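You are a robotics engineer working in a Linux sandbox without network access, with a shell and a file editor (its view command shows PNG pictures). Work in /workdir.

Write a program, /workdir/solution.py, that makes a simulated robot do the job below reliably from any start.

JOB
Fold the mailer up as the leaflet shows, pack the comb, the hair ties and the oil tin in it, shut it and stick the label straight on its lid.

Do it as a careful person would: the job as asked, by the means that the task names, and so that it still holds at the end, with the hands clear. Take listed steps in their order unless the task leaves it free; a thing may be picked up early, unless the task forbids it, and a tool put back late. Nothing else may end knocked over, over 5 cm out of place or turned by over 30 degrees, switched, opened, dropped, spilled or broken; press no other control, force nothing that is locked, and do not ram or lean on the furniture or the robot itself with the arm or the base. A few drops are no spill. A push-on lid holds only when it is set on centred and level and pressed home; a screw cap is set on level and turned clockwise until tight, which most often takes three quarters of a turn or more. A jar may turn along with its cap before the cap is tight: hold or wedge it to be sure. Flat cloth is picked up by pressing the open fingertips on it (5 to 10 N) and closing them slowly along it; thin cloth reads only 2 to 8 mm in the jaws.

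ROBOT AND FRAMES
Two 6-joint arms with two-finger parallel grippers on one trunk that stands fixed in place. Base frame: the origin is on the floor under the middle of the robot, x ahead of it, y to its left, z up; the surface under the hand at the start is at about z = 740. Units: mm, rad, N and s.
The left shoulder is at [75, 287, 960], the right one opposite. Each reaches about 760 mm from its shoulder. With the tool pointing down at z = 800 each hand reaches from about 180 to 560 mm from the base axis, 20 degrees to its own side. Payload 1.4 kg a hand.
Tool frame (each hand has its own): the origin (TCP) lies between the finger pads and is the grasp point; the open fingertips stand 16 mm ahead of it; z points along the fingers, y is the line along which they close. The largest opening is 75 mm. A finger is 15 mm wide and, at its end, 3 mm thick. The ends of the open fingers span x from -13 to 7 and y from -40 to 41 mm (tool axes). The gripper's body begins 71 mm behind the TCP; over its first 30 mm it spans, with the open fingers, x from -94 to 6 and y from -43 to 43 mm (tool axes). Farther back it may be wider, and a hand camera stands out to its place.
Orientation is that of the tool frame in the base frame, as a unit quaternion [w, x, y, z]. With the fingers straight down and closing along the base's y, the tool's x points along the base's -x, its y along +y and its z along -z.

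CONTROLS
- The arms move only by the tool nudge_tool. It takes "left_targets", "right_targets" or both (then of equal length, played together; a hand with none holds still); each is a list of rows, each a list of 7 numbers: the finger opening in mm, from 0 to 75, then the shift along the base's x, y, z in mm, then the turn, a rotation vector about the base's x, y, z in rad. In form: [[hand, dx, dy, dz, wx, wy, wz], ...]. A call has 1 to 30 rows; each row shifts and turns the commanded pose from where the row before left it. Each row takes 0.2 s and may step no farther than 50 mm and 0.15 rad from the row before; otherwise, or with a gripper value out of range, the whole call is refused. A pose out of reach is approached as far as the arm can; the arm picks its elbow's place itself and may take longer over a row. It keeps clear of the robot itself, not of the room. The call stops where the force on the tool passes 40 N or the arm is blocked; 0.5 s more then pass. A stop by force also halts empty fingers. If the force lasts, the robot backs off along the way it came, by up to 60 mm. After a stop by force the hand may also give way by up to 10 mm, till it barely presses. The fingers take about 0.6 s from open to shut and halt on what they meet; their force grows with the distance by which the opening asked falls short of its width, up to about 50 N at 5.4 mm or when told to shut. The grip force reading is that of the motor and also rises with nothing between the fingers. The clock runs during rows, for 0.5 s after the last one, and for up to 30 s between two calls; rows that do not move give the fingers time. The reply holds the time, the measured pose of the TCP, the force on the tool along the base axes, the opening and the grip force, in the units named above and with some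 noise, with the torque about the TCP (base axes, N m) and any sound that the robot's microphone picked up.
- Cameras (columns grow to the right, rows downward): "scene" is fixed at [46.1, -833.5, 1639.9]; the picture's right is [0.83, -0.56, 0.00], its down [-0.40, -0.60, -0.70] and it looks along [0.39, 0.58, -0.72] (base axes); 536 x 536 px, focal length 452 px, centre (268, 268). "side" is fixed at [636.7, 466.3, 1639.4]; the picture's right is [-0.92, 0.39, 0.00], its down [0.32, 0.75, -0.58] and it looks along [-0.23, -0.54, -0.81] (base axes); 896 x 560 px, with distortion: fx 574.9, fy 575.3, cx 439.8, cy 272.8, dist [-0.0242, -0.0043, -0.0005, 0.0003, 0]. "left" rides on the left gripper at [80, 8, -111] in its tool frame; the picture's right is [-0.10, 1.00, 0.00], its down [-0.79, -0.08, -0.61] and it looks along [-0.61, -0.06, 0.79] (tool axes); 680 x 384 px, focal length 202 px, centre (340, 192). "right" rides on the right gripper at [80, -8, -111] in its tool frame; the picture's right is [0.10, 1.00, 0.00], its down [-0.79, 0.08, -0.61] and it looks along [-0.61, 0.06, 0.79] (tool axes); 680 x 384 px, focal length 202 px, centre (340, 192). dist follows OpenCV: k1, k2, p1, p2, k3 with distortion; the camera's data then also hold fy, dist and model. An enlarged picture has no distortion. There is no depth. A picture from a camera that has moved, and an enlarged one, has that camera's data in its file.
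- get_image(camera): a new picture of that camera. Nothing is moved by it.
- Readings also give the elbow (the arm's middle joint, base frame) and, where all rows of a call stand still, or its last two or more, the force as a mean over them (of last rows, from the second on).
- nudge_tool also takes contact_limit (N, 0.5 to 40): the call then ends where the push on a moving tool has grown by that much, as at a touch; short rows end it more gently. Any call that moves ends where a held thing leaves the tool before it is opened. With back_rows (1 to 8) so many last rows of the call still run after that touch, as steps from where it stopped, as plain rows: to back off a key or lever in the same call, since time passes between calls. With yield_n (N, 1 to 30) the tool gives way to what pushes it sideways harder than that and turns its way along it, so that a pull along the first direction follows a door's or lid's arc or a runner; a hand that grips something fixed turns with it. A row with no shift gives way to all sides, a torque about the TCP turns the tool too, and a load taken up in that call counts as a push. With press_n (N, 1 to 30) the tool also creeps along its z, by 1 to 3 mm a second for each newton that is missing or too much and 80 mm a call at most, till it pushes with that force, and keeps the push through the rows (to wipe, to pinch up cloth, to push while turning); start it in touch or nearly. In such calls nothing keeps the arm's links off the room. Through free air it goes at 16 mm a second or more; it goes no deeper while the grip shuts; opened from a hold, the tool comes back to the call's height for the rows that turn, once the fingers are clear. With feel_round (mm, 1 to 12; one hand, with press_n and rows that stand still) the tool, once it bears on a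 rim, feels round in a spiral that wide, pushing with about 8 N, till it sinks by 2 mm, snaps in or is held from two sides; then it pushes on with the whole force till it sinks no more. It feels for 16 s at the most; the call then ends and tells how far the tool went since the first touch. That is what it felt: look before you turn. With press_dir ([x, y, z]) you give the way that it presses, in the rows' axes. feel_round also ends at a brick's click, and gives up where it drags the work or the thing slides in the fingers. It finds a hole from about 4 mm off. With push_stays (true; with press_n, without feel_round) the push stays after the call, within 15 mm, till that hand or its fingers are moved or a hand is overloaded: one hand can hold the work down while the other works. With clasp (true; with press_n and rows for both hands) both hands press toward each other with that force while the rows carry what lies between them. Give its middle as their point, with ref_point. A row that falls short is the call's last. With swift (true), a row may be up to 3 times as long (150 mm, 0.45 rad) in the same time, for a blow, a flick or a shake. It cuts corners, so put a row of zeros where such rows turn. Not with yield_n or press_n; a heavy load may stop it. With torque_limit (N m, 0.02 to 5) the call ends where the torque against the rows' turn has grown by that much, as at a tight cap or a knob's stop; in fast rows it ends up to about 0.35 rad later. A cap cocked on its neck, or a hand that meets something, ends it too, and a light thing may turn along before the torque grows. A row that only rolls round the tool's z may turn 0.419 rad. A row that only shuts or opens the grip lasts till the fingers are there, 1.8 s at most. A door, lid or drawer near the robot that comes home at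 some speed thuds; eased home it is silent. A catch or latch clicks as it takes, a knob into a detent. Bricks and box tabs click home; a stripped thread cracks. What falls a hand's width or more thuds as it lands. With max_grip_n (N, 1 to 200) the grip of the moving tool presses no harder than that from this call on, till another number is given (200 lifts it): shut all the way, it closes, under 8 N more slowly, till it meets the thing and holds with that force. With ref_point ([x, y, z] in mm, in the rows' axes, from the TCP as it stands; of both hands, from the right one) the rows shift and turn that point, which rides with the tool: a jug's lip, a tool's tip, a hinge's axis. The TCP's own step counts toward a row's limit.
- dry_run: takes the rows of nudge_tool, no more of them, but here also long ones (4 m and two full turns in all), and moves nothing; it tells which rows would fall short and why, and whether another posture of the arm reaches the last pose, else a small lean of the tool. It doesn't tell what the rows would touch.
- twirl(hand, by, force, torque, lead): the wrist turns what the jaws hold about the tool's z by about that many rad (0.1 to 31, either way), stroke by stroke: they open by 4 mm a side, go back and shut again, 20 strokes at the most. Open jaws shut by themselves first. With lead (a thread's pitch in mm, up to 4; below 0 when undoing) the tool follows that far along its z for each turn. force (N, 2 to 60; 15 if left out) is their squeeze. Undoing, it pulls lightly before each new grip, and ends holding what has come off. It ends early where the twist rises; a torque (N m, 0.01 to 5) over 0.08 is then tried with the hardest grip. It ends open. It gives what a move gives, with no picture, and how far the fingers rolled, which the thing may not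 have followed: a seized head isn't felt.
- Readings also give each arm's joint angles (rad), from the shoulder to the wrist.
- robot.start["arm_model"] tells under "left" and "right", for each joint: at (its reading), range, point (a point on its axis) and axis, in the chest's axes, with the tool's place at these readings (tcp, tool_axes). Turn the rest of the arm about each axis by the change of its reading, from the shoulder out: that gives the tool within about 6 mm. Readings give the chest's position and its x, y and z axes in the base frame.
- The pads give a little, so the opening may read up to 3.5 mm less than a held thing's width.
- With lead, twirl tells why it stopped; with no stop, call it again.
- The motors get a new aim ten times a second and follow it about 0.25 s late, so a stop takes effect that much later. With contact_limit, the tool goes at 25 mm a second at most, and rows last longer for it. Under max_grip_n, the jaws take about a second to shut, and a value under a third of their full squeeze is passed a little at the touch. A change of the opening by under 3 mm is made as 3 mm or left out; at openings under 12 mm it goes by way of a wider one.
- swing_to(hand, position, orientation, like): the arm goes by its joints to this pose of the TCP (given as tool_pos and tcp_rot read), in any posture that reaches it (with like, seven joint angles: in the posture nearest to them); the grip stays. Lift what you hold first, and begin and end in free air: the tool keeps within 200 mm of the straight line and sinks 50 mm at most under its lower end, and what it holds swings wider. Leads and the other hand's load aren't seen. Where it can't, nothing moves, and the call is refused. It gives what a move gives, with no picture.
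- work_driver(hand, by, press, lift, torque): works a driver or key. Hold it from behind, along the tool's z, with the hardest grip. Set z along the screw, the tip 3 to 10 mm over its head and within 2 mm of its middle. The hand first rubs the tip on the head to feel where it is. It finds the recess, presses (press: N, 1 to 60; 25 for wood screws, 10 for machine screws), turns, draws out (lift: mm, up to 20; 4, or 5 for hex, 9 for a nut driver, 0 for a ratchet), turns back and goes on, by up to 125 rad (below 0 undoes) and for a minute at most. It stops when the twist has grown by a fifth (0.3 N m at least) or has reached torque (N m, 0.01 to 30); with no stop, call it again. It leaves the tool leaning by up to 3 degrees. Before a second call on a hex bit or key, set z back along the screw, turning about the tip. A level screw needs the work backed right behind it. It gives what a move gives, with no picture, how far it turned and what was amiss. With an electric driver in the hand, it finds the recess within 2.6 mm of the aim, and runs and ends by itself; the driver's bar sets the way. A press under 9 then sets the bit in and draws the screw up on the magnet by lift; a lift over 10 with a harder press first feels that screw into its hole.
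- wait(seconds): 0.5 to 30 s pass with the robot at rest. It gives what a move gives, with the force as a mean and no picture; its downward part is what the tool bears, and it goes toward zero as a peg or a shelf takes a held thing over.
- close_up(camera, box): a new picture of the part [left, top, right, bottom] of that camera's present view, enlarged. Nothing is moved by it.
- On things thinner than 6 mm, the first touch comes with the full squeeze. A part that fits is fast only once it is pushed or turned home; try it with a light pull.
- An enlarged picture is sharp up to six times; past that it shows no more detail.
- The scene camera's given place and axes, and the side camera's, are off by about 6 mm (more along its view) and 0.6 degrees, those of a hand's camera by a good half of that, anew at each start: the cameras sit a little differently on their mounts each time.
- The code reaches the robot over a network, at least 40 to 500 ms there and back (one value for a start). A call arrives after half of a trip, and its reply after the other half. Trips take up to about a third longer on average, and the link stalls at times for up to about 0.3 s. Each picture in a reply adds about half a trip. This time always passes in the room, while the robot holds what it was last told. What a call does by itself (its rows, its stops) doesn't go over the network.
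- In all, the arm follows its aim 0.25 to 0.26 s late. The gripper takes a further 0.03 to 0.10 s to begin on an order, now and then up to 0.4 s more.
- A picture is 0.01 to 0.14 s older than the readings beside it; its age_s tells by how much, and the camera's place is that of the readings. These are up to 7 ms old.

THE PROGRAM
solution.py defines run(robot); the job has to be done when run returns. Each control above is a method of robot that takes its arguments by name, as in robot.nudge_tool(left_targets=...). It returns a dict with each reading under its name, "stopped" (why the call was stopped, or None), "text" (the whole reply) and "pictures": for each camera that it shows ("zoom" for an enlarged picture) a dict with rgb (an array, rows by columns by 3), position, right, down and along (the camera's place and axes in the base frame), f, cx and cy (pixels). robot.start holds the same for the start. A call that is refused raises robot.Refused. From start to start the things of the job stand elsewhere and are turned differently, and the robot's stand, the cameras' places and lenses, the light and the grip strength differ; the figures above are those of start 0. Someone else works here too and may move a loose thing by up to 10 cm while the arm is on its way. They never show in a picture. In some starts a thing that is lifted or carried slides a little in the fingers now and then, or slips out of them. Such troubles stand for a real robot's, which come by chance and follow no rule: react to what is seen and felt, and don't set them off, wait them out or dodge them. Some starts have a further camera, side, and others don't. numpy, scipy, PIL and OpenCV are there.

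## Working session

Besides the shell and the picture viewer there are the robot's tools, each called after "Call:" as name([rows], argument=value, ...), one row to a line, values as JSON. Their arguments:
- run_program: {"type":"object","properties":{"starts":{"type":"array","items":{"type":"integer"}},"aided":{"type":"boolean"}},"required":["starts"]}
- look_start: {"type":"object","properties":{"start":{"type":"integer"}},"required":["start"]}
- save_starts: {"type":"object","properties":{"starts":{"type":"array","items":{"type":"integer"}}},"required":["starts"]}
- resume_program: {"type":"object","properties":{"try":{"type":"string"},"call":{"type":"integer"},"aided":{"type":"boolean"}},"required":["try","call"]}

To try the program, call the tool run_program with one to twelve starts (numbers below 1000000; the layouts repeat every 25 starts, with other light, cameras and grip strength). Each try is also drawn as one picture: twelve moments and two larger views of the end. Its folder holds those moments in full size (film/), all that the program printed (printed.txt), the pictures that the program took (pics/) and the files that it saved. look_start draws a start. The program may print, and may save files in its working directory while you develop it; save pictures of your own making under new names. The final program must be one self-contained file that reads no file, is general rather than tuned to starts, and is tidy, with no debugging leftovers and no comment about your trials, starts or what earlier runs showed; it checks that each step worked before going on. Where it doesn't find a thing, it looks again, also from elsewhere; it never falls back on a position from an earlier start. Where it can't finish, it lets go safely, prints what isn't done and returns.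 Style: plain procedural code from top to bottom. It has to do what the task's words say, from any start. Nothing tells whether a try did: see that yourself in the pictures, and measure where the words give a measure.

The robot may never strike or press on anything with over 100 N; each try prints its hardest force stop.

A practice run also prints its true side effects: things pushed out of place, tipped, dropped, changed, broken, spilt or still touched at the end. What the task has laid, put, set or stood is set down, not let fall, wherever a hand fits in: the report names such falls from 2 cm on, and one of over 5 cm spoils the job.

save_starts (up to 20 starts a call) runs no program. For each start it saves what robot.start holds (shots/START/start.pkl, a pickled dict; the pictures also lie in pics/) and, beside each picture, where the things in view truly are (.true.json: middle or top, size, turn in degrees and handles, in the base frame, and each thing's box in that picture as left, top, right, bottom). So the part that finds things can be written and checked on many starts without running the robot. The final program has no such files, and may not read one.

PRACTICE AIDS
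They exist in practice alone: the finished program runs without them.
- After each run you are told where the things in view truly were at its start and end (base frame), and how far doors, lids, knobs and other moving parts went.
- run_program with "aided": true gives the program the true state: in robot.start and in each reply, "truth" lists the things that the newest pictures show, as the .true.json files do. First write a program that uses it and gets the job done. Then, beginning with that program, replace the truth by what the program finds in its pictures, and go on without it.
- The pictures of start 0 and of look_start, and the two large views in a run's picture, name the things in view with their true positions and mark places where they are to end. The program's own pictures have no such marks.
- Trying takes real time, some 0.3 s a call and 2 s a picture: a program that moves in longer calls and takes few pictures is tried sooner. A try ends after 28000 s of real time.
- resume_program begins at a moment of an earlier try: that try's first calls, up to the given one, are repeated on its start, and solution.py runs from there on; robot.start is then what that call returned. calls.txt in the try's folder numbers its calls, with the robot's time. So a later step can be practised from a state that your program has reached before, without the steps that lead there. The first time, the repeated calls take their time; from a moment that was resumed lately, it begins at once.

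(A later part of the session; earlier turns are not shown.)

View /tmp/ends.png

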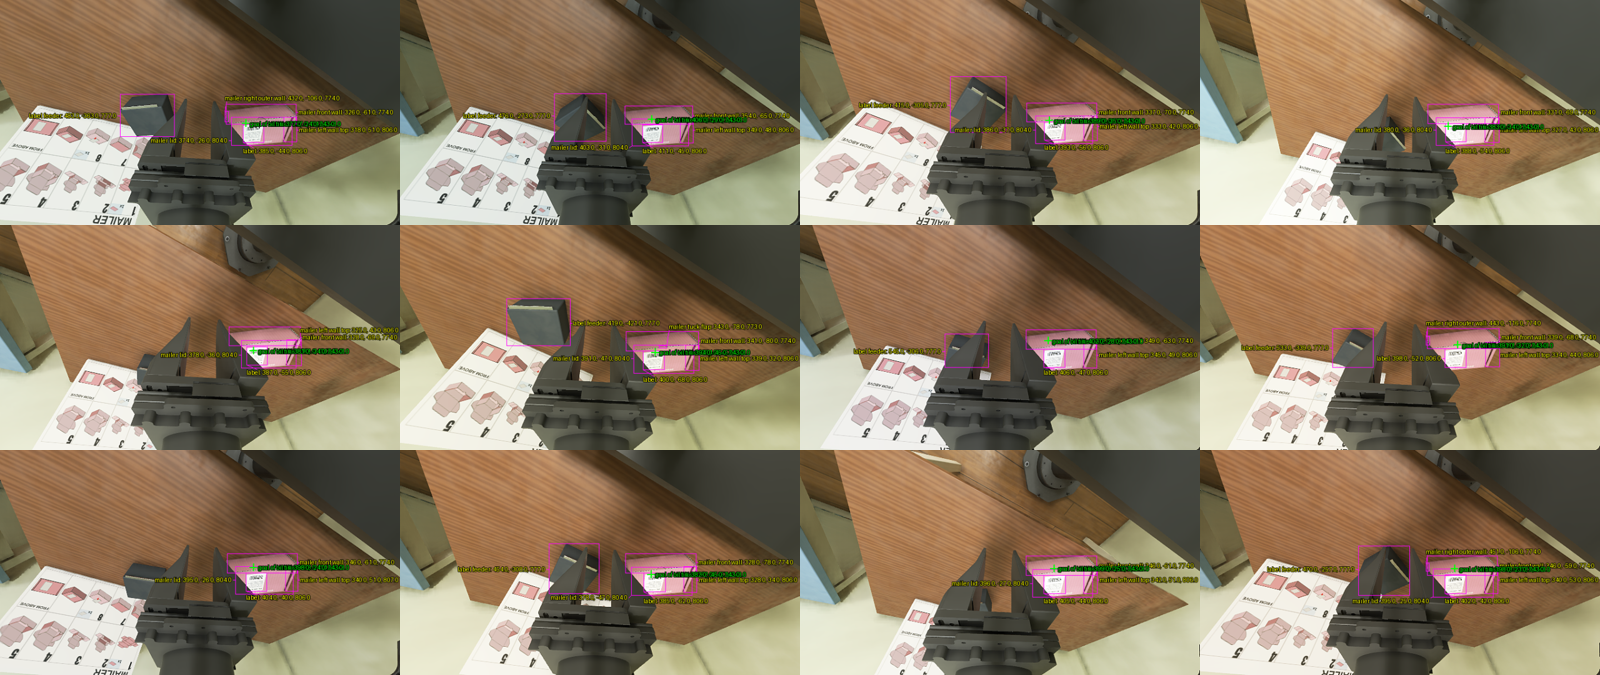

